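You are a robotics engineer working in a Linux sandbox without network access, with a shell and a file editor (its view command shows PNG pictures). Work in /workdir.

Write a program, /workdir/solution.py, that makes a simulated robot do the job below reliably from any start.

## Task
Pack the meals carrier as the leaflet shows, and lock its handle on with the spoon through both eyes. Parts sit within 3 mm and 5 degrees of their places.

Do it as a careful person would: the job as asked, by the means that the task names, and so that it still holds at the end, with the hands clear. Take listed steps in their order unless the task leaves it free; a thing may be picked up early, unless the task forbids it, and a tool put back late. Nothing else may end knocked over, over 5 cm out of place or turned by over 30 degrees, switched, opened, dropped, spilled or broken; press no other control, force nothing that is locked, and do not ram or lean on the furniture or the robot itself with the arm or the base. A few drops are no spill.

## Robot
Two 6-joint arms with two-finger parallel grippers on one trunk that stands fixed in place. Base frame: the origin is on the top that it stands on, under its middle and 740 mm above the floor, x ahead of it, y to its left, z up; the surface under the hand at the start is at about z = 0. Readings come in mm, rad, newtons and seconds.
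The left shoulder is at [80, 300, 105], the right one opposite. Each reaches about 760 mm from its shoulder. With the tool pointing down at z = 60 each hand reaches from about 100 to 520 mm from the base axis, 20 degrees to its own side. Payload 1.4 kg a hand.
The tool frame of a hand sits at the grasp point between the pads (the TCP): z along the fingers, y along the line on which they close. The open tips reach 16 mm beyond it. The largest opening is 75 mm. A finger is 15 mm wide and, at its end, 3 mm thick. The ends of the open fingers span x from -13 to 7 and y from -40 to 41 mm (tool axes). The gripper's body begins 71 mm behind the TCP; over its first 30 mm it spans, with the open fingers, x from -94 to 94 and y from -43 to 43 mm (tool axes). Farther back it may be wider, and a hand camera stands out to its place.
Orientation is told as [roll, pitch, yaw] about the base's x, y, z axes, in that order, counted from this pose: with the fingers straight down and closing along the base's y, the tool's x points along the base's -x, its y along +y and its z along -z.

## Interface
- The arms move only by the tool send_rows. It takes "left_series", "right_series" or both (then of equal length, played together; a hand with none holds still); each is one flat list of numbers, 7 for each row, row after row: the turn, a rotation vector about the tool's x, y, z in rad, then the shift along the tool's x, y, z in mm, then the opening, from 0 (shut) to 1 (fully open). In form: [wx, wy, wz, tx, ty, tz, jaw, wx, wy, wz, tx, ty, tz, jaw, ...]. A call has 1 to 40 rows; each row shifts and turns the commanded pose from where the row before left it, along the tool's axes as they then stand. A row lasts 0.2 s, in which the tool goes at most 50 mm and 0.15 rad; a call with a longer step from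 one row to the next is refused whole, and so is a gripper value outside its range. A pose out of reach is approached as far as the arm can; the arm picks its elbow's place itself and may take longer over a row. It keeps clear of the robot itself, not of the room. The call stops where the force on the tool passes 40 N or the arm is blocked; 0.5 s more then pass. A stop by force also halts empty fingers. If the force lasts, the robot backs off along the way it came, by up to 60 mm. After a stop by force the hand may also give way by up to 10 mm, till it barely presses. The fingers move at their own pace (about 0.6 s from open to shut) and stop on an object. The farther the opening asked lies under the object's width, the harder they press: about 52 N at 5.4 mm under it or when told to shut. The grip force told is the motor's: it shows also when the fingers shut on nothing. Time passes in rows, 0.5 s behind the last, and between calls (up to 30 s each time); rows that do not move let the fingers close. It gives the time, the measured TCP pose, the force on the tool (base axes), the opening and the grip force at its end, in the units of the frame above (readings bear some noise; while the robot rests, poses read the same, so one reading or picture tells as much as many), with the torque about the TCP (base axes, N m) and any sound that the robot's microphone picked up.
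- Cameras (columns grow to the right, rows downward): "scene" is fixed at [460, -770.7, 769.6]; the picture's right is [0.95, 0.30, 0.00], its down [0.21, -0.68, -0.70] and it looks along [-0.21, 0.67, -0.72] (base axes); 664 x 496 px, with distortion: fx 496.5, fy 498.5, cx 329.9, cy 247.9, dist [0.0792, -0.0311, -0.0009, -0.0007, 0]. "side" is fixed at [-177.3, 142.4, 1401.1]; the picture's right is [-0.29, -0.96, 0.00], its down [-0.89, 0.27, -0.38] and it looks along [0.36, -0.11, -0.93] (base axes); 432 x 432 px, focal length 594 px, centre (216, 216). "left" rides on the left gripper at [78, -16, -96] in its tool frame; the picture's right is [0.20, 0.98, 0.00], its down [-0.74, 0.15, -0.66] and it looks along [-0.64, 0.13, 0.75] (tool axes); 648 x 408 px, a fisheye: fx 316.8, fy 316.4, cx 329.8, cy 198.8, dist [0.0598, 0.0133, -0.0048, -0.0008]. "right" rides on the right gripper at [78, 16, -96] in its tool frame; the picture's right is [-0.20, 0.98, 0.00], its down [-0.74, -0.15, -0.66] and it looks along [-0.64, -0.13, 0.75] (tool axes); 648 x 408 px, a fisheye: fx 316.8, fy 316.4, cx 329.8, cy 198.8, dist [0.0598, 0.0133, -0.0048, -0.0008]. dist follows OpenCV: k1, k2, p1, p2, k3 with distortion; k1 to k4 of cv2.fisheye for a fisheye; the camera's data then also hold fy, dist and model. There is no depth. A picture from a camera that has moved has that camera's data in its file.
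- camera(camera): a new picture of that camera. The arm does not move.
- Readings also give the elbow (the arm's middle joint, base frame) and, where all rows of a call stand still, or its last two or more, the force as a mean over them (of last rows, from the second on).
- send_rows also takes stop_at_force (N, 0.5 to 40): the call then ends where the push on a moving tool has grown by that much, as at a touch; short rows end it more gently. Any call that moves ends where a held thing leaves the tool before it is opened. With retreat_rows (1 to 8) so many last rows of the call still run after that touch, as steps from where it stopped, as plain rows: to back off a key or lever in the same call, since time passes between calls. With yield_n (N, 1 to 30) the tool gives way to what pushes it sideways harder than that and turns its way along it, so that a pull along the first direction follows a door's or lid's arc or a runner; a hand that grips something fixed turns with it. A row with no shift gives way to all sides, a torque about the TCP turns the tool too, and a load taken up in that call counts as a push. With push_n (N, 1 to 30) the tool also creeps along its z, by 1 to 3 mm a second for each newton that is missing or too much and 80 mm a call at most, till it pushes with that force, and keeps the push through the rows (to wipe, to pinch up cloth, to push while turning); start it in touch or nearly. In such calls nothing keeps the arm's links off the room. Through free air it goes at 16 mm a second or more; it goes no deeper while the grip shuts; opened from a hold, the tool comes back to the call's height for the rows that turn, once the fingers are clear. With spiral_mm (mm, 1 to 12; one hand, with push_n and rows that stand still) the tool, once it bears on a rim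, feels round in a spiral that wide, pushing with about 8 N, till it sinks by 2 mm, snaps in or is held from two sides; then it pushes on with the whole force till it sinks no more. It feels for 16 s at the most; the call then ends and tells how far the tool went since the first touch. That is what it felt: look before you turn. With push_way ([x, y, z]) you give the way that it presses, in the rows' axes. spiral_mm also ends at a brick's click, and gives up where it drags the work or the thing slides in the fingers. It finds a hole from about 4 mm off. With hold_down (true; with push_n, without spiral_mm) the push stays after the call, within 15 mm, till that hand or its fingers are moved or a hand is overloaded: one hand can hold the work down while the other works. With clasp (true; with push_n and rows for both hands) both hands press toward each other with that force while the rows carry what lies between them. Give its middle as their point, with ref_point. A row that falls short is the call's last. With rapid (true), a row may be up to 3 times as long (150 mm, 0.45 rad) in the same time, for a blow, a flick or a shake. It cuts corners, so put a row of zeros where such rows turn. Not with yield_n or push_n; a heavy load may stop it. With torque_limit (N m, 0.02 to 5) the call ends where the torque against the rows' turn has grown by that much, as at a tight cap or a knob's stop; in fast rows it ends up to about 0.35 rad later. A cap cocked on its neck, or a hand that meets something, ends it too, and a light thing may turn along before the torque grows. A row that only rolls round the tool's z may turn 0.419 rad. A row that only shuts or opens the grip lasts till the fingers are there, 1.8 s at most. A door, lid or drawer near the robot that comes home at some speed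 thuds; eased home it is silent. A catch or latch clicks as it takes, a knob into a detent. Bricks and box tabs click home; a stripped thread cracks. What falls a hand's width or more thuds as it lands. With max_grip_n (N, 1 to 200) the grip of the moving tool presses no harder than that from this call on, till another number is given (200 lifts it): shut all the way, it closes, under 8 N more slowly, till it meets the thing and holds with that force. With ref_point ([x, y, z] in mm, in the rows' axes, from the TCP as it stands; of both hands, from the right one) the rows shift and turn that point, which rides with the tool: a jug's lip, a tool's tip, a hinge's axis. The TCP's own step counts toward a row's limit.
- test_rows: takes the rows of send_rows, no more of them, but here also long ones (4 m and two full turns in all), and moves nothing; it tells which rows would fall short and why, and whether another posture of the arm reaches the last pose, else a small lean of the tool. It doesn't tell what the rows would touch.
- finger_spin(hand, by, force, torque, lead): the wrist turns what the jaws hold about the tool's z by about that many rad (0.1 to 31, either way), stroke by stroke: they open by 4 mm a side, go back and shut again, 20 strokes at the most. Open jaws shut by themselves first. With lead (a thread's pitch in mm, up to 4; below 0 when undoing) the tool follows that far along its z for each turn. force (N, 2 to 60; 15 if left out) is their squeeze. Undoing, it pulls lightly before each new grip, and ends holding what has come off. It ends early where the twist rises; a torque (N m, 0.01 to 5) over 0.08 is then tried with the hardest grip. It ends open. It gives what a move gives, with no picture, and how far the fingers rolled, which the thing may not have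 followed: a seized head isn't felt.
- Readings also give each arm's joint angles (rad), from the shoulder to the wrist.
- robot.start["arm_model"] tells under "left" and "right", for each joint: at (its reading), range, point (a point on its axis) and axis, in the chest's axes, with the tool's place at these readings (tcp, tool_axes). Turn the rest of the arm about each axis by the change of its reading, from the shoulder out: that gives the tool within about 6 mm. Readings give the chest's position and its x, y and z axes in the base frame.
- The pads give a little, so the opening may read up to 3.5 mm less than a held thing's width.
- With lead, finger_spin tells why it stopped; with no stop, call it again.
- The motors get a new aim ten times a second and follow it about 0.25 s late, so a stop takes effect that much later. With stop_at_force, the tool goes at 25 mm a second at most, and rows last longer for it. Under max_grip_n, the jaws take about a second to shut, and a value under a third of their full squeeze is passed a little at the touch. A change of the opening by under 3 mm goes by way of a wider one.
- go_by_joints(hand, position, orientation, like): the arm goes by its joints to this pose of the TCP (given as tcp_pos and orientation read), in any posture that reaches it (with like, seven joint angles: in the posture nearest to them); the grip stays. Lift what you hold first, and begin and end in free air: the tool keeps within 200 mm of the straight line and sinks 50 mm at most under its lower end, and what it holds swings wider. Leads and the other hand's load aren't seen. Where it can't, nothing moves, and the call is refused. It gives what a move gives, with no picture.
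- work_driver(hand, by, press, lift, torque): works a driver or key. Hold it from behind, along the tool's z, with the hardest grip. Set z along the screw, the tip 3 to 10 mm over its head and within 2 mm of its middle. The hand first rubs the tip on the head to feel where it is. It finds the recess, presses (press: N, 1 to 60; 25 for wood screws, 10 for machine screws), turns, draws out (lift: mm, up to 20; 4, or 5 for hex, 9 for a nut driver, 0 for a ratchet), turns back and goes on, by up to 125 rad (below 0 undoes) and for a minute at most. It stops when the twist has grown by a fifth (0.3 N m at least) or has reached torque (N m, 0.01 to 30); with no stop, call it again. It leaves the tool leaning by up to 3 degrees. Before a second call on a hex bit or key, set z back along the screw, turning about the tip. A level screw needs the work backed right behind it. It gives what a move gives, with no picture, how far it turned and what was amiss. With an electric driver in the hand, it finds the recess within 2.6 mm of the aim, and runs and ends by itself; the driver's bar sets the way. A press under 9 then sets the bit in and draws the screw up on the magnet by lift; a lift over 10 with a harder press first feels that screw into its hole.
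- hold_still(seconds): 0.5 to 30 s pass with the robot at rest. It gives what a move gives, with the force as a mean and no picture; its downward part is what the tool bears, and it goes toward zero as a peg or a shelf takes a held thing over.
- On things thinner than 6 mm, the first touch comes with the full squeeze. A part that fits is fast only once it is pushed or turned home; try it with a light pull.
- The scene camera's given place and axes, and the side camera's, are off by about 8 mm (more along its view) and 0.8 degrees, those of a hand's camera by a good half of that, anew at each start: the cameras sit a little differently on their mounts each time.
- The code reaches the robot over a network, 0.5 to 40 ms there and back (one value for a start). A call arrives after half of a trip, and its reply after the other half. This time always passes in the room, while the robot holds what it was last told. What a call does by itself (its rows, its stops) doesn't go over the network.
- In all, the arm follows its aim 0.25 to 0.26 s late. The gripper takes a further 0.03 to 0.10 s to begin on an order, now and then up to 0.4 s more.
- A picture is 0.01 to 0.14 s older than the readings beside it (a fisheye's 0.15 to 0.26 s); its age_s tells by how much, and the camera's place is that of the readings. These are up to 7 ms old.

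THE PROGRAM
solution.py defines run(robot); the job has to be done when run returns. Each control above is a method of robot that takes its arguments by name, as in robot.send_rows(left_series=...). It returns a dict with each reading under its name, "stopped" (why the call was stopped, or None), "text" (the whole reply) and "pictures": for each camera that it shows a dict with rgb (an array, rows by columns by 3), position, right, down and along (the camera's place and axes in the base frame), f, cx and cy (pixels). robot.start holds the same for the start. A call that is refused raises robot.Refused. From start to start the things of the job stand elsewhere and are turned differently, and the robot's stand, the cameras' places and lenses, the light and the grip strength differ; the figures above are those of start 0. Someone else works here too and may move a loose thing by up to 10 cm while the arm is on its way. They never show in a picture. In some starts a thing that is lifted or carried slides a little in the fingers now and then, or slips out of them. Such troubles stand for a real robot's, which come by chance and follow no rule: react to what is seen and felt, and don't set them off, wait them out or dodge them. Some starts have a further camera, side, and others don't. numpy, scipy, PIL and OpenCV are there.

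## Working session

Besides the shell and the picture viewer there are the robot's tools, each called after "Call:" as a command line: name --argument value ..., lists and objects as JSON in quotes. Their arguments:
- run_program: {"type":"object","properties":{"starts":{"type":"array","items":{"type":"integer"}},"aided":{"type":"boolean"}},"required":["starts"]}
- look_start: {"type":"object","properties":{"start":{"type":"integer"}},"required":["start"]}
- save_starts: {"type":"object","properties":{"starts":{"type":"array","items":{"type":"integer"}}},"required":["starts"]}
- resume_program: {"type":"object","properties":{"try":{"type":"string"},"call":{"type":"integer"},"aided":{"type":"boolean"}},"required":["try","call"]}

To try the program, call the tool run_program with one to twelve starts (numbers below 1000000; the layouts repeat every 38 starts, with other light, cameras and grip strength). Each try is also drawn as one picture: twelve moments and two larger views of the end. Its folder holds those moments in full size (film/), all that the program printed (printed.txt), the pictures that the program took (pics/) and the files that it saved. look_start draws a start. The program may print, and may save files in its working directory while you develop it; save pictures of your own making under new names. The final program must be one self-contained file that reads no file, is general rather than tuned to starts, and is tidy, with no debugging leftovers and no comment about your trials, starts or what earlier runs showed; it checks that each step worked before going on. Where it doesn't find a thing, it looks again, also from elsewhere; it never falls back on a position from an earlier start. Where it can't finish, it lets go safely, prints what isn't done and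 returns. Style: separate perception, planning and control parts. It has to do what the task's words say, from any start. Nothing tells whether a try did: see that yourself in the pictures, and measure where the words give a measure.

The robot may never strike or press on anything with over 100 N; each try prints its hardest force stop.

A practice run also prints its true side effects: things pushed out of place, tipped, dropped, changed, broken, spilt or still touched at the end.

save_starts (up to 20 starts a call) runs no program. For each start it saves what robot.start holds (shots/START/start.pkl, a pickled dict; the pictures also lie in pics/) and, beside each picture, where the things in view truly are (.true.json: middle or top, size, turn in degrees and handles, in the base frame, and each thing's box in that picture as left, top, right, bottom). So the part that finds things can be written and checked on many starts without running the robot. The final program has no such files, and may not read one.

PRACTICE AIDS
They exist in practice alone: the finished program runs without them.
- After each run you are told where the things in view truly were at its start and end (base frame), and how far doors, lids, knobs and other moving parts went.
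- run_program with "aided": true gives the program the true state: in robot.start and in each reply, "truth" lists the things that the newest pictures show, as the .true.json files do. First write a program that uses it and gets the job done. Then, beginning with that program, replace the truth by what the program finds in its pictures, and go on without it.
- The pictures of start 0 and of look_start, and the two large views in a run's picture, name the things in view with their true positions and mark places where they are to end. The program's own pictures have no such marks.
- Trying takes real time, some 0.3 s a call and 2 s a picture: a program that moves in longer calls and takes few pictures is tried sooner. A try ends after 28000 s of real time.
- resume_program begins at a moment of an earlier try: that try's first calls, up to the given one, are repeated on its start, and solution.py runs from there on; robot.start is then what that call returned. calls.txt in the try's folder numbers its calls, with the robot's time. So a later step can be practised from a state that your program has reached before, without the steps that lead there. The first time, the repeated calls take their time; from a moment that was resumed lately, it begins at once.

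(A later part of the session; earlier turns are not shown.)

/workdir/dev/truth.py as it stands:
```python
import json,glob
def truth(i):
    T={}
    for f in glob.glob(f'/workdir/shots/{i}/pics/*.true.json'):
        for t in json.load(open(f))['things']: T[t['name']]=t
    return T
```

```bash
cd /workdir && cat src/40_belief.py src/42_sight.py
```

```text
# =============================================================================
# Perception: one Kalman filter over the arms' errors, the cameras and the parts
# =============================================================================

LINK_MASSES = ((0.15, (0, 0, 0)), (1.47, (0, 0, 130)), (0.98, (-54, 0, 121)),
               (0.47, (0, 0, 60)), (0.40, (0, 0, 36)), (0.70, (0, 0, 80)))
# A joint is off its reading by an offset, by flex and play under its load, and by slack that comes and goes.
ERROR_MEAN = 1e-3 * np.array([[0] * 6, [0, 0.45, 0.45, 3, 3, 3], [0, 0, 0, 1.8, 1.8, 0], [0] * 6]).ravel()
SLACK = 1e-3 * np.array([2, 2.2, 2.2, 4, 4, 4])
ERROR_SPREAD = np.r_[1e-3 * np.array([6, 6, 12, 45, 45, 45, 0, 0.5, 0.5, 3, 3, 0, 0, 1, 1, 1.5, 1.5, 0]), SLACK]
MOUNT_SPREAD = (2.7, 2.7, 4.8, 0.005, 0.005, 0.005)
FIT_NOISE = np.diag(np.square([0.15, 0.15, 0.2, 0.002, 0.002, 0.001]))

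# The bounds of free travel, and by how much more an arm may be off while it is not gauged.
Room = namedtuple("Room", "right left far slop")
UNSEEN_ROOM = Room(right=-430, left=430, far=550, slop=20)


def on_table(shift_spread, turn_spread=0.0):
    """The spread of something that can only slide and turn on its support."""
    return shift_spread, shift_spread, 0.0, 0.0, 0.0, turn_spread


def error_terms(hand, q):
    """The matrix that turns an arm's error parameters into joint angles."""
    links, twists, torque = link_poses(hand, q), joint_twists(hand, q), np.zeros(6)
    for k, (mass, centre) in enumerate(LINK_MASSES):
        weight = -9.81 * mass * UP
        torque[:k + 1] += (np.r_[weight, np.cross(apply(links[k], centre), weight)] @ twists)[:k + 1] / 1000
    return np.hstack([np.eye(6), np.diag(torque), np.diag(np.tanh(torque / 0.05)), np.eye(6)])


class Belief:
    """A tree of uncertain poses with their joint covariance. The root, None, is the table."""

    def __init__(self, readings):
        self.parent, self.local, self.slot = {}, {}, {}
        self.covariance = np.zeros((0, 0))
        self.errors = {hand: ERROR_MEAN.copy() for hand in HANDS}
        self.joints = {hand: q for hand, (q, _) in readings.items()}
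        self.gap, self.terms = {}, {}
        self.room = UNSEEN_ROOM
        self.tried = []  # hands and postures at which the step under way has been tried
        for hand in HANDS:
            self.parent.update({hand + " base": None, hand: hand + " base", hand + " camera": hand})
            self.local.update({hand + " base": pose(), hand + " camera": camera_mount(hand)})
        self.doubt_all()
        self.track(readings)

    def doubt_all(self):
        """Keep the estimates, but trust them no more than before the first picture."""
        for name in self.things:
            self._reset(name, on_table(5, 0.03 if SHAPES[name].symmetry else 0))
        for hand in HANDS:
            base = hand + " base"
            self._reset(base, (3, 3, 3, 0.005, 0.005, 0.005))
            self._reset(hand, ERROR_SPREAD)
            self._reset(hand + " camera", MOUNT_SPREAD)
            # An arm is zeroed in the middle of its work space: there the offsets hardly displace the tool.
            middle = np.array([400, 300 * SIDE[hand], 110.0])
            twists = joint_twists(hand, solve_joints(hand, pose(FINGERS_DOWN, middle)))
            rows = np.zeros((6, len(self.covariance)))
            rows[:, self.slot[base]] = adjoint(pose(p=middle))
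            rows[:3, self.slot[hand][:6]] = -(adjoint(pose(p=-middle)) @ twists)[:3]
            self._substitute(self.slot[base], rows)

    def _reset(self, name, spread):
        if name not in self.slot:
            self.slot[name] = len(self.covariance) + np.arange(len(spread))
            self.covariance = np.pad(self.covariance, (0, len(spread)))
        self.covariance[self.slot[name]] = self.covariance[:, self.slot[name]] = 0
        self.loosen(name, spread)

    def _substitute(self, slot, rows):
        change = np.eye(len(self.covariance))
        change[slot] = rows
        self.covariance = change @ self.covariance @ change.T

    def put(self, name, local, spread, parent=None):
        """Forget what was known of a thing and believe it here, in its parent's axes."""
        self.parent[name], self.local[name] = parent, local
        self._reset(name, spread)

    def forget(self, name):
        """Count a thing as missing; its last pose on the table stays as a hint."""
        if name in self.things:
            self.local[name] = self.pose(name)
            del self.parent[name]

    def loosen(self, name, spread, axes=None):
        """Admit that a thing may have moved; the spread is told in its own axes, or in others given in them."""
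        noise = np.diag(np.square(spread))
        if axes is not None:
            noise = adjoint(axes) @ noise @ adjoint(axes).T
        self.covariance[np.ix_(self.slot[name], self.slot[name])] += noise

    def attach(self, name, parent):
        """From now on the thing moves with another parent."""
        self.local[name], rows = self.relation(parent, name)
        self.parent[name] = parent
        self._substitute(self.slot[name], rows)

    def stand(self, name, height):
        """Take it that a thing stands upright at this height in its parent's axes."""
        T, H = self.relation(self.parent[name], name)
        information = np.diag([0, 0, 1e2, 1e6, 1e6, 0])
        self.absorb(H, information, information @ log_pose(inverse(T) @ upright(T, height)), 0)

    def track(self, readings):
        """Take new joint and jaw readings; motion renews the joints' slack."""
        for hand, (q, gap) in readings.items():
            moved = np.abs(q - self.joints[hand])
            kept, slack = np.exp(-moved / 0.15 - moved.max() / 0.6), self.slot[hand][-6:]
            self.errors[hand][-6:] *= kept
            self.covariance[slack] *= kept[:, None]
            self.covariance[:, slack] *= kept
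            self.covariance[slack, slack] += (1 - kept**2) * SLACK**2
            self.joints[hand], self.gap[hand], self.terms[hand] = q, gap, error_terms(hand, q)

    def open_room(self):
        """Once all is found, the work place reaches about an arm's length to each side of the parts' middle."""
        ys = np.array([self.pose(name)[1, 3] for name in PARTS])
        self.room = Room(right=min(UNSEEN_ROOM.right, ys.mean() - 615, ys.min() - 80),
                         left=max(UNSEEN_ROOM.left, ys.mean() + 540, ys.max() + 80), far=740, slop=0)

    def imagine(self, **joints):
        """A copy to plan with, in which the named arms have other postures."""
        other = copy.copy(self)
        other.parent, other.local, other.gap = dict(self.parent), dict(self.local), dict(self.gap)
        other.joints = {**self.joints, **joints}
        return other

    def with_thing(self, name, local, parent=None):
        """A copy to plan with, in which a thing is elsewhere."""
        other = self.imagine()
        other.parent[name], other.local[name] = parent, local
        return other

    @property
    def readings(self):
        return {hand: (self.joints[hand], self.gap[hand]) for hand in HANDS}

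    @property
    def things(self):
        return [name for name in SHAPES if self.parent.get(name, name) in (None, *self.parent)]

    @property
    def missing(self):
        return [name for name in SHAPES if name not in self.parent]

    def held_by(self, hand):
        return next((name for name in self.things if self.parent[name] == hand), None)

    def bias(self, hand):
        return self.terms[hand] @ self.errors[hand]

    def links(self, hand, q):
        """True poses of the links and the tool when the joints read q."""
        return [self.local[hand + " base"] @ T for T in link_poses(hand, q + self.bias(hand))]

    def joints_for(self, hand, tool):
        """The joint readings at which the tool truly has this pose, or None."""
        q = solve_joints(hand, inverse(self.local[hand + " base"]) @ tool)
        return None if q is None else q - self.bias(hand)

    def pose(self, name):
        if name is None:
            return pose()
        if name in HANDS:
            return self.links(name, self.joints[name])[-1]
        return self.pose(self.parent[name]) @ self.local[name]

    def _jacobian(self, name):
        J = np.zeros((6, len(self.covariance)))
        while name is not None:
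            if name in HANDS:
                twists = joint_twists(name, self.joints[name] + self.bias(name))
                J[:, self.slot[name]] = adjoint(self.local[name + " base"]) @ twists @ self.terms[name]
            else:
                J[:, self.slot[name]] = adjoint(self.pose(name))
            name = self.parent[name]
        return J

    def relation(self, viewer, name):
        """A thing's pose in the viewer's axes, and how the state's errors twist it in its own."""
        T = self.pose(name)
        return inverse(self.pose(viewer)) @ T, adjoint(inverse(T)) @ (self._jacobian(name) - self._jacobian(viewer))

    def absorb(self, H, information, pull, noise=FIT_NOISE):
        """Update by evidence about the twist H x, given in information form."""
        cross = self.covariance @ H.T
        gain = cross @ np.linalg.inv(np.eye(6) + information @ (H @ cross + noise))
        step = gain @ pull
        self.covariance -= gain @ information @ cross.T
        self.covariance = (self.covariance + self.covariance.T) / 2
        for name, slot in self.slot.items():
            if name in HANDS:
                self.errors[name] += step[slot]
            else:
                self.local[name] = self.local[name] @ exp_twist(step[slot])


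# =============================================================================
# Perception: what a hand camera's picture adds to the belief
# =============================================================================

View = namedtuple("View", "hand picture readings")
GOOD_SUPPORT, LEAST_POINTS = 0.5, 24
RNG = np.random.default_rng(0)


def in_view(belief, hand, picture, points, but=()):
    """Which points, given in a hand camera's axes, its picture shows; the things named hide none."""
    camera = belief.pose(hand + " camera")
    world, eye = apply(camera, points), camera[:3, 3]
    shown = picture.contains(picture.project(points)) & (points[:, 2] > 10) & ~MAST.hides(world, eye)
    for arm in HANDS:
        links = belief.links(arm, belief.joints[arm])
        to_tool = inverse(links[-1])
        shown &= ~gripper_hides(apply(to_tool, world), apply(to_tool, eye), belief.gap[arm])
        shown &= ~balls_hide(link_balls(links), world, eye)
        if arm != hand:
            shown &= ~balls_hide(palm_balls(arm, links[-1]), world, eye)
    for name in belief.things:
        if name not in but:
            to_thing = inverse(belief.pose(name))
            shown[shown] = ~SHAPES[name].hides(apply(to_thing, world[shown]), apply(to_thing, eye))
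    return shown


def visible_edges(belief, hand, picture, name, seen_pose):
    shape = SHAPES[name]
    shown = in_view(belief, hand, picture, apply(seen_pose, shape.points), [name])
    shown &= ~shape.hides(shape.points, inverse(seen_pose)[:3, 3])
    return shape.points[shown], shape.tangents[shown]


def match(belief, view, name):
    """Fit a thing to a picture within the belief's spread."""
    expected, H = belief.relation(view.hand + " camera", name)
    fit = Fit(view.picture, expected, H @ belief.covariance @ H.T + FIT_NOISE,
              lambda seen_pose: visible_edges(belief, view.hand, view.picture, name, seen_pose), RNG)
    return fit, H


def admit_disturbance(belief, name, size=1.0):
    """Allow for a slide along the pads, a shift in the frame or a nudge on the table."""
    turn = 0.1 if SHAPES[name].symmetry else 0
    if belief.parent[name] in HANDS:
        belief.loosen(name, size * np.array([3, 0.7, 3, 0.015, 0.07, 0.015]), inverse(belief.local[name]))
    elif belief.parent[name] == "frame":
        belief.loosen(name, size * np.array([4, 1, 0, 0, 0, 0.01] if name == "spoon" else [4, 4, 4, 0.07, 0.07, turn]))
    else:
        belief.loosen(name, size * np.array(on_table(6, turn)))


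def explain(belief, views, name, disturbance):
    """Fit a thing to views in turn, allowing for a disturbance: the mean support, the fits and the belief after them."""
    trial, fits = copy.deepcopy(belief), []
    admit_disturbance(trial, name, disturbance)
    for view in views:
        fit, H = match(trial, view, name)
        fit.dev = (trial.imagine(), view, name, fit, disturbance)  # DEV
        if len(fit.points) >= LEAST_POINTS:
            fits.append(fit)
            if fit.support > GOOD_SUPPORT:
                trial.absorb(H, fit.information, fit.pull)
    return sum(fit.support * len(fit.points) for fit in fits) / max(1, sum(len(fit.points) for fit in fits)), fits, trial


def observe(belief, views, name, loose=True):
    """Update the belief by a thing's edges in views of one moment: True if seen, False if missing, None if they can't tell."""
    support, fits, after = explain(belief, views, name, 0)
    for size, enough in ((1.0, 0.88 if belief.parent[name] in HANDS else 0.75), (2.5, 0.66)):
        if loose and fits and support < enough:
            wider = max((explain(belief, order, name, size) for order in itertools.permutations(views)), key=lambda e: e[0])
            chance_gain = max(0.08 if belief.parent[name] else 0.14, 12 / sum(len(fit.points) for fit in fits))
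            if wider[0] > max(support + chance_gain, GOOD_SUPPORT + 0.1):
                support, fits, after = wider
    [DEV.fit(*fit.dev) for fit in fits]  # DEV
    if any(fit.support > GOOD_SUPPORT for fit in fits):
        vars(belief).update(vars(after))
        return True
    plain = [len(fit.points) > 0.35 * len(SHAPES[name].points) and np.linalg.norm(fit.expected[:3, 3]) < 500 for fit in fits]
    return False if any(plain) else None


def observe_fingers(belief, view):
    """The wide open fingers show how the camera sits on its hand."""
    if view.readings[view.hand][1] < FULL_GAP - 1:
        return
    expected, H = belief.relation(view.hand + " camera", view.hand)
    noise = np.diag(np.square([0.4, 0.2, 0.4, 0.002, 0.002, 0.002]))
    fit = Fit(view.picture, expected, H @ belief.covariance @ H.T + noise, lambda _: finger_edges(), RNG)
    if fit.support > 0.7:
        belief.absorb(H, fit.information, fit.pull, noise)
```

```bash
cd /workdir && for s in 86 88; do echo "=== $s"; grep -n "layout\|ERRAND\|!!" runs/020_start$s/trace.txt | cut -c1-200; done
```

```text
=== 86
89:  80 layout tot 13.7 frame(300,120,65) [1.1 1.2 1.  2.1 0.8 3.  0.6 0.5 5.6]
90:  80 ERRAND frame [300.0 120.0 0.0 | 0.0 0.0 y66.0]
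164: 168 layout tot 11.8  [1.2 1.1 2.1 0.8 3.  0.6 0.5 5.6]
165: 168 ERRAND rice tin seat
244: 273 ERRAND dal tin seat
331: 346 ERRAND curry tin seat
416: 419 ERRAND empty tin seat
499: 499 ERRAND cup seat
567: 559 ERRAND lid seat
638: 619 ERRAND handle seat
709: 673 ERRAND spoon seat
783: 738 !! Setback: the right arm can't reach that far
787: 741 ERRAND spoon seat
789: 741 !! Setback: there is no way for the spoon as it is held
791: 742 ERRAND spoon seat
793: 742 !! Setback: there is no way for the spoon as it is held
795: 747 !! Setback: no free path for the right arm
797: 750 !! Setback: no free path for the right arm
799: 754 !! Setback: no free path for the right arm
801: 757 !! Setback: no free path for the right arm
803: 760 !! Setback: no free path for the right arm
805: 764 !! Setback: no free path for the right arm
807: 767 !! Setback: no free path for the right arm
808: 776 !! Not packed: spoon
809: 776 !! END t=776 real 1894 cpu 273 pics 136 calls 579
=== 88
99:  82 layout tot 17.4 frame(420,-60,53) [0.3 1.6 0.6 0.9 0.1 3.1 1.7 1.2 7.5]
100:  82 ERRAND frame [420.0 -60.0 0.0 | 0.0 0.0 y53.7]
163: 175 layout tot 16.2  [1.6 0.6 0.9 0.1 3.1 1.8 1.2 7.6]
164: 175 ERRAND rice tin seat
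243: 286 ERRAND dal tin seat
331: 360 ERRAND curry tin seat
355: 387 !! REPLY t=387.1 stopped in row 2 (right hand): the held thing left the tool; the commanded pose is now the measured one {'stopped in row 2 (right hand)': 'the held thing left the tool; the c
356: 387 !! Setback: the right arm stopped: stopped in row 2 (right hand): the held thing left the tool; the commanded pose is now the measured one
359: 388 ERRAND curry tin seat
367: 401 !! Setback: the curry tin does not show where it should be
370: 404 ERRAND curry tin seat
378: 419 !! Setback: the curry tin does not show where it should be
381: 421 ERRAND curry tin seat
389: 436 !! Setback: the curry tin does not show where it should be
394: 464 ERRAND curry tin seat
484: 540 ERRAND empty tin seat
569: 616 ERRAND cup seat
649: 681 ERRAND lid seat
719: 740 ERRAND handle seat
791: 792 ERRAND spoon seat
941: 888 !! Setback: the right arm can't reach that far
956: 902 ERRAND spoon seat
958: 902 !! Setback: there is no way for the spoon as it is held
960: 903 ERRAND spoon seat
962: 903 !! Setback: there is no way for the spoon as it is held
982: 928 ERRAND spoon seat
985: 930 !! Setback: the spoon has moved
987: 930 ERRAND spoon seat
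1092:1004 !! Setback: the right arm can't reach that far
1105:1016 ERRAND spoon seat
1107:1016 !! Setback: there is no way for the spoon as it is held
1109:1017 ERRAND spoon seat
1111:1017 !! Setback: there is no way for the spoon as it is held
1113:1022 !! Setback: no free path for the right arm
1115:1025 !! Setback: no free path for the right arm
1117:1030 !! Setback: no free path for the right arm
1118:1041 !! Not packed: spoon
1119:1041 !! END t=1041 real 2483 cpu 357 pics 191 calls 819
```

```bash
cd /workdir && W=150 dev/tr 20 86 673 750 2; echo; W=150 dev/tr 20 88 375 470 1
```

```text
 673 step r 14 S [0. 0. 1.] miss [ 0.3 -0.1 -0.6] turn 3
 673 SEATED handle 0.27 [-0.4 0.7 197.3 | -0.2 -0.1 y-0.1] true [ 1.8 0.8 227. ] 0 [298.0, 69.0, 110.0] 66.0
 673 == ck8 call 507
 673 ERRAND spoon seat
 683 #122 r spoon n64 sup 0.89 z1.4 d 2.1/0.2 W[348.6 -356.8 0.1 | -0.0 0.0 y-86.7] 
 683 #122 r rest n63 sup 0.79 z2.3 d 0.9/0.2 W[348.2 -354.1 -0.3 | 0.0 0.0 y93.1] 
 684 step r 14 S [-0.6 0.8 0.1] miss [-0.5 -1.2 0.5] turn 4
 685 step r 14 S [-0. -0. -1.] miss [0.6 0.5 0.9] turn 4
 686 step r 14 S [-0. -0. -1.] miss [ 0.3 -0.3 -1. ] turn 4
 687 step r 14 S [-0. -0. -1.] miss [ 0.5 0.7 -0.3] turn 5
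 687 #123 r spoon n70 sup 0.83 z1.6 d 1.3/0.2 W[348.5 -356.6 0.0 | -0.0 0.0 y-86.7] 
 688 step r 14 S [ 0. 0. -1.] miss [ 0.6 -0.5 -1.1] turn 6
 689 step r 14 S [ 0. 0. -1.] miss [-0.1 -0.5 -0.4] turn 5
 690 step r 7 S [-0. -0. -1.] miss [-0.1 -0.2 -0. ] turn 1
 691 step r 7 S [-0. -0. -1.] miss [ 0.5 -0. -0.2] turn 1
 691 #124 r spoon n68 sup 0.73 z0.6 d 0.5/0.3 W[348.6 -356.5 0.0 | -0.0 -0.0 y-86.9] 
 691 gate [ 0.3 -0.4 0.3] 3
 694 right grip 27.6
 696 step r 14 S [-0. -0. 1.] miss [-0.3 -0.1 1.7] turn 8
 696 step r 14 S [-0. -0. 1.] miss [-0.4 0.2 -0.8] turn 8
 697 step r 14 S [-0. -0. 1.] miss [ 0.3 -0.3 -0.5] turn 8
 698 step r 14 S [-0. -0. 1.] miss [ 0.7 -0.6 1.8] turn 2
 699 step r 14 S [-0. -0. 1.] miss [ 0.2 0.3 -0.1] turn 4
 700 step r 14 S [-0. -0. 1.] miss [ 0.6 -0.4 -0.3] turn 4
 700 cost 1.3
 714 #126 r frame n58 sup 0.88 z0.2 d 0.4/0.1 W[298.4 69.0 -0.2 | -0.0 -0.0 y66.0] 
 714 #127 l frame n72 sup 0.75 z0.7 d 0.6/0.2 W[298.3 68.8 -0.1 | -0.1 -0.1 y66.0] 
 714 #127 l lid n52 sup 0.87 z0.9 d 0.4/0.0 [-0.0 -0.9 173.3 | -0.0 -0.2 y-70.3] 
 714 #127 l handle n81 sup 0.80 z2.3 d 0.6/0.3 [0.0 0.9 197.1 | -0.0 -0.2 y-0.3] 
 714 #127 l spoon n29 sup 0.58 z1.8 d 0.9/4.8 [-183.4 1.9 179.0 | -0.6 -5.2 y179.7] 
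 716 step r 14 S [ 0.9 0.2 -0.5] miss [-1. -1.5 -0.7] turn 5
 717 step r 14 S [-0.3 -1. -0. ] miss [1.3 1.9 2.5] turn 6
 718 step r 7 S [ 0.4 0.9 -0. ] miss [-0.3 -0.2 0.3] turn 2
 718 step r 7 S [ 0.4 0.9 -0. ] miss [0.6 0. 1.7] turn 4
 719 step r 7 S [ 0.4 0.9 -0. ] miss [2.1 3.2 0.9] turn 8
 719 #128 r frame n68 sup 0.89 z0.7 d 1.5/0.2 W[298.0 68.7 -0.0 | -0.0 -0.0 y65.9] 
 719 #129 l frame n75 sup 0.72 z0.5 d 0.1/0.1 W[297.9 68.7 0.0 | -0.1 -0.0 y66.0] 
 719 #129 l lid n52 sup 0.85 z0.4 d 0.2/0.0 [0.1 -0.9 173.4 | 0.0 -0.2 y-70.3] 
 719 #129 l handle n81 sup 0.81 z3.5 d 0.6/0.4 [0.2 1.2 197.3 | -0.3 -0.3 y0.0] 
 719 #129 l spoon n41 sup 0.84 z4.1 d 10.3/5.1 [-164.0 -4.8 181.5 | -4.3 1.4 y179.2] DIST1.0
 719 #128 r spoon n19 sup 0.66 z3.6 d 5.4/0.7 [-159.0 -4.7 181.3 | -4.3 2.0 y179.0] DIST1.0
 719 gate [ 6.2 -6. 9.5] 85
 721 step r 14 P [-0.6 -0.8 -0.3] miss [ 0.4 -1.2 -1.7] turn 8
 722 step r 14 P [-0.6 -0.8 -0.3] miss [ 0. -1. -3.6] turn 9
 723 step r 14 P [-0.6 -0.8 -0.3] miss [-1.8 -0.9 -3.1] turn 11
 724 step r 7 S [ 0.4 0.9 -0. ] miss [-1.6 -0.8 -1.1] turn 6
 724 step r 7 S [ 0.4 0.9 -0. ] miss [-0.5 -1.3 -0.9] turn 4
 725 step r 7 S [ 0.4 0.9 -0. ] miss [ 0.3 -0.3 -0.3] turn 4
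 725 #130 r frame n46 sup 0.85 z0.6 d 0.9/0.1 W[297.5 68.9 -0.0 | 0.0 -0.1 y66.0] 
 725 #131 l frame n75 sup 0.74 z1.1 d 0.3/0.3 W[297.5 68.8 -0.0 | -0.1 -0.1 y65.8] 
 725 #131 l lid n51 sup 0.88 z0.4 d 0.1/0.0 [0.2 -0.9 173.3 | -0.0 -0.2 y-70.3] 
 725 #131 l handle n82 sup 0.80 z2.8 d 0.6/0.2 [0.4 1.3 197.2 | -0.1 -0.3 y0.0] 
 725 #131 l spoon n63 sup 0.93 z1.4 d 12.5/1.6 [-168.6 -0.1 191.8 | -1.5 0.3 y179.2] DIST2.5
 725 gate [-1.8 -1.4 14.7] 30
 727 step r 14 P [-0.4 -0.7 -0.6] miss [ 1.4 -0.3 -1.1] turn 2
 728 step r 14 P [-0.4 -0.7 -0.6] miss [1. 0.1 0. ] turn 4
 729 step r 7 S [ 0.4 0.9 -0. ] miss [ 0.4 -0.2 0.9] turn 4
 730 step r 7 S [ 0.4 0.9 -0. ] miss [ 0.5 -0.4 0.3] turn 3
 731 step r 7 S [ 0.4 0.9 -0. ] miss [-0.7 -0.3 -0.5] turn 4
 731 #132 r frame n38 sup 0.85 z0.5 d 0.9/0.2 W[297.6 69.1 -0.0 | -0.0 -0.1 y66.0] 
 731 #133 l frame n74 sup 0.69 z1.1 d 0.2/0.2 W[297.6 69.0 0.0 | -0.1 -0.1 y65.9] 
 731 #133 l lid n51 sup 0.89 z0.7 d 0.3/0.0 [-0.0 -0.9 173.4 | -0.0 -0.2 y-70.3] 
 731 #133 l handle n82 sup 0.79 z2.0 d 0.5/0.1 [0.5 1.2 197.2 | -0.1 -0.3 y0.0] 
 731 #133 l spoon n36 sup 0.71 z1.1 d 2.1/0.7 [-165.3 -0.2 178.9 | 0.4 -0.7 y179.8] 
 731 gate [ 2.5 -0.9 -1.6] 14
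 732 step r 14 P [-0.4 -0.9 0.1] miss [ 1.8 -0.6 -2. ] turn 3
 733 step r 14 P [-0.4 -0.9 0.1] miss [ 1.3 -1. -2. ] turn 2
 734 step r 7 S [ 0.4 0.9 -0. ] miss [ 0.9 -0.9 -1.2] turn 6
 735 step r 7 S [ 0.4 0.9 -0. ] miss [ 0.3 0.5 -0.6] turn 3
 736 step r 7 S [ 0.4 0.9 -0. ] miss [0. 0.6 0.3] turn 2
 736 #134 r frame n38 sup 0.92 z0.3 d 0.3/0.1 W[297.5 68.9 0.0 | -0.1 -0.1 y65.9] 
 736 #135 l frame n74 sup 0.70 z0.8 d 0.3/0.1 W[297.6 69.0 -0.0 | -0.1 -0.1 y65.8] 
 736 #135 l lid n51 sup 0.87 z0.9 d 0.4/0.0 [-0.1 -1.0 173.3 | -0.0 -0.2 y-70.3] 
 736 #135 l handle n82 sup 0.78 z1.9 d 0.5/0.1 [0.6 1.2 197.2 | -0.0 -0.3 y0.0] 
 736 #135 l spoon n55 sup 0.97 z2.5 d 16.3/4.0 [-153.2 -6.3 182.0 | -4.0 0.7 y-179.9] DIST2.5
 736 gate [12.4 -5.8 9.4] 70
 738 step r 14 P [-0.5 -0.8 -0.3] miss [-0. -0.3 -3.7] turn 10
 738 !! Setback: the right arm can't reach that far
 738 == ck9 call 564
 740 step r 14 S [0.8 0.5 0.2] miss [-0.2 0. -1. ] turn 2
 741 step r 14 S [0.8 0.5 0.2] miss [ 0.5 0.4 -0.9] turn 5
 741 ERRAND spoon seat
 741 cost inf
 741 !! Setback: there is no way for the spoon as it is held
 741 == ck10 call 567
 742 ERRAND spoon seat
 742 cost inf
 742 !! Setback: there is no way for the spoon as it is held
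 742 == ck11 call 568
 747 !! Setback: no free path for the right arm
 747 == ck12 call 570
 750 !! Setback: no free path for the right arm
 750 == ck13 call 571

 377 #56 r curry tin n132 sup 0.86 z1.7 d 2.1/0.1 W[163.6 132.3 0.2 | -0.1 -0.0 y-0.0] 
 377 gate [0.8 1.9 0.4] 5
 380 #57 r curry tin n133 sup 0.86 z1.6 d 1.5/0.1 W[162.4 132.0 0.1 | -0.0 0.0 y-0.0] 
 380 gate [1. 0.3 0.6] 2
 383 right grip 2.0
 387 !! REPLY t=387.1 stopped in row 2 (right hand): the held thing left the tool; the commanded pose is now the measured one {'stopped in row 2 (righ
 387 !! Setback: the right arm stopped: stopped in row 2 (right hand): the held thing left the tool; the commanded pose is now the measured one
 387 == ck4 call 244
 388 #58 r curry tin n115 sup 0.73 z3.2 d 22.9/17.5 W[164.8 139.8 46.5 | -0.2 15.1 y-0.8] DIST2.5
 388 ERRAND curry tin seat
 388 cost 0.6
 401 #59 r frame n132 sup 0.91 z0.8 d 0.8/0.3 W[421.3 -63.1 -0.1 | 0.1 0.0 y-126.4] 
 401 #60 l frame n190 sup 0.82 z1.2 d 1.0/0.1 W[421.3 -63.1 -0.3 | -0.1 0.0 y-126.3] 
 401 #59 r dal tin n95 sup 0.78 z1.2 d 0.4/0.1 [-0.2 0.5 47.3 | -0.2 0.1 y-110.3] 
 401 #60 l dal tin n135 sup 0.78 z1.3 d 0.4/0.2 [-0.3 0.6 47.1 | -0.0 0.1 y-110.3] 
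 401 #59 r curry tin n118 sup 0.19 z3.1 d 1.4/0.2 [-6.6 -101.5 133.0 | 2.6 -0.3 y50.9] 
 401 #60 l curry tin n96 sup 0.17 z3.0 d 1.8/0.2 [-6.6 -100.5 132.8 | 2.4 -0.5 y50.8] 
 401 !! Setback: the curry tin does not show where it should be
 401 == ck5 call 250
 404 #61 r curry tin n100 sup 0.66 z4.3 d 21.9/8.9 [-8.9 -94.9 155.2 | 5.4 -8.9 y51.2] DIST2.5
 404 ERRAND curry tin seat
 404 cost 2.4
 419 #62 r frame n171 sup 0.86 z1.0 d 1.4/0.2 W[420.9 -62.8 0.1 | -0.0 0.1 y-126.6] 
 419 #63 l frame n79 sup 0.84 z1.0 d 0.6/0.4 W[421.1 -63.0 -0.0 | -0.0 0.0 y-126.3] 
 419 #62 r dal tin n63 sup 0.76 z1.5 d 0.5/0.1 [-0.2 0.2 47.2 | -0.1 0.0 y-110.3] 
 419 #63 l dal tin n33 sup 0.70 z1.3 d 0.4/0.2 [-0.3 0.5 47.2 | -0.2 0.1 y-110.3] 
 419 #62 r curry tin n100 sup 0.31 z1.9 d 0.8/0.3 [-3.7 -96.2 133.0 | 1.8 -0.8 y29.8] 
 419 #63 l curry tin n46 sup 0.32 z3.9 d 2.6/0.4 [-6.3 -95.4 134.5 | 2.3 -0.4 y29.9] 
 419 !! Setback: the curry tin does not show where it should be
 419 == ck6 call 257
 421 #64 r curry tin n110 sup 0.63 z2.9 d 9.1/3.2 [-0.7 -98.5 125.1 | -0.1 1.6 y29.8] DIST1.0
 421 ERRAND curry tin seat
 421 cost 1.7
 436 #65 r frame n114 sup 0.85 z0.8 d 1.1/0.3 W[421.1 -63.1 -0.1 | 0.0 0.0 y-126.4] 
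 436 #66 l frame n211 sup 0.73 z1.2 d 0.5/0.3 W[421.4 -63.2 0.1 | -0.1 0.0 y-126.3] 
 436 #65 r dal tin n113 sup 0.81 z1.1 d 0.3/0.1 [-0.2 0.4 47.3 | -0.2 0.1 y-110.3] 
 436 #66 l dal tin n100 sup 0.75 z1.3 d 0.4/0.2 [-0.3 0.2 47.0 | -0.0 0.2 y-110.3] 
 436 #65 r curry tin n111 sup 0.12 z3.3 d 1.5/0.3 [-7.6 -99.7 131.4 | 2.2 -0.8 y59.8] 
 436 #66 l curry tin n53 sup 0.18 z0.8 d 0.2/0.3 [-7.5 -99.7 133.1 | 2.0 -0.9 y59.8] 
 436 !! Setback: the curry tin does not show where it should be
 436 == ck7 call 264
 438 #67 r curry tin n112 sup 0.14 z3.5 d 1.6/0.3 [-7.8 -99.6 131.3 | 2.0 -0.9 y59.8] 
 464 FOUND frame(421,-63,-126)~2 rice (422,-62,-136)~2 dal t(421,-63,123)~2 curry(166,147,0)~2 empty(289,-559,0)~3 cup(312,-305,0)~3 lid(462,222,0)~1 
 464 ERRAND curry tin seat
```

```bash
cd /workdir && cat dev/lib.py; grep -h " grip " runs/01[5-9]*/trace.txt runs/020*/trace.txt | awk '{print $NF}' | sort -n | uniq -c | awk '{printf "%s:%s ", $2,$1}'
```

```text
import glob,pickle,time,sys
for f in sorted(glob.glob('/workdir/src/*.py'))+['/workdir/dev/mont.py','/workdir/dev/truth.py','/workdir/dev/devtools.py']: exec(compile(open(f).read(),f,'exec'))
np.set_printoptions(precision=2,suppress=True,linewidth=170)
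def load_views(r,ks=range(12)):
    S=[pickle.load(open(r+'/s%03d.pkl'%k,'rb')) for k in ks]
    for s in S:
        if 'png' in s: s['pic']['rgb']=cv2.imdecode(s['png'],1)
    return [View(s['hand'],Picture(s['pic']),s['readings']) for s in S],S
def belief_of(s):
    b=Belief(s['readings']);b.__dict__.update(s['belief']);b.room=Room(*b.room);b.covariance=b.covariance.astype(float);return b
def ck(r,k):
    B=pickle.load(open(r+'/ck%d.pkl'%k,'rb'))[0];b=Belief({h:(HOME,75.) for h in HANDS});b.__dict__.update(B,room=Room(*B['room']));return b
def rundir(n,s): return glob.glob('/workdir/runs/%03d_start%d'%(n,s))[0]
def crop(r,k,name='frame',pt=(0,0,205),half=(100,70),z=4,over=False):
    (v,),(s,)=load_views(r,[k]);b=belief_of(s);c=v.picture.project(apply(b.relation(v.hand+' camera',name)[0],pt))
    if over: return cv2.resize(cv2.getRectSubPix(cv2.imread(r+'/v%03d.jpg'%k)[...,::-1].copy(),(4*half[0],4*half[1]),tuple(2*c+.5)),None,fx=z/2,fy=z/2)
    return cv2.resize(cv2.getRectSubPix(v.picture.rgb,(2*half[0],2*half[1]),tuple(np.rint(c))),None,fx=z,fy=z,interpolation=cv2.INTER_CUBIC)
0.0:7 1.9:1 2.0:1 2.1:1 2.2:1 2.3:1 2.4:1 2.5:2 2.6:4 2.7:4 2.8:16 2.9:16 3.0:3 3.1:3 3.2:7 3.3:1 3.4:7 3.5:14 3.6:7 3.7:4 3.8:14 3.9:9 4.0:8 4.1:1 4.3:2 4.4:1 4.8:1 5.1:1 6.2:2 13.7:1 13.8:3 13.9:8 14.0:7 14.1:1 19.7:3 19.8:5 19.9:1 20.0:1 25.8:1 26.6:4 26.8:4 26.9:4 27.0:3 27.1:2 27.2:4 27.3:4 27.4:1 27.5:1 27.6:1 27.7:1 28.5:1 36.3:3 36.4:1 36.5:9 36.6:4 36.7:3 36.8:2 46.0:1 46.1:5 46.2:12 46.3:4 46.4:4 46.5:1 
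```

```bash
cd /workdir && python -c "
import cv2,numpy as np
d='runs/020_start86/'
ims=[cv2.resize(cv2.imread(d+'v%03d.jpg'%k),None,fx=0.75,fy=0.75) for k in (128,129,130,131,134,135)]
cv2.imwrite('dev/a.png',np.vstack([np.hstack(ims[i:i+2]) for i in (0,2,4)]))
"
```

```text
(no output)
```

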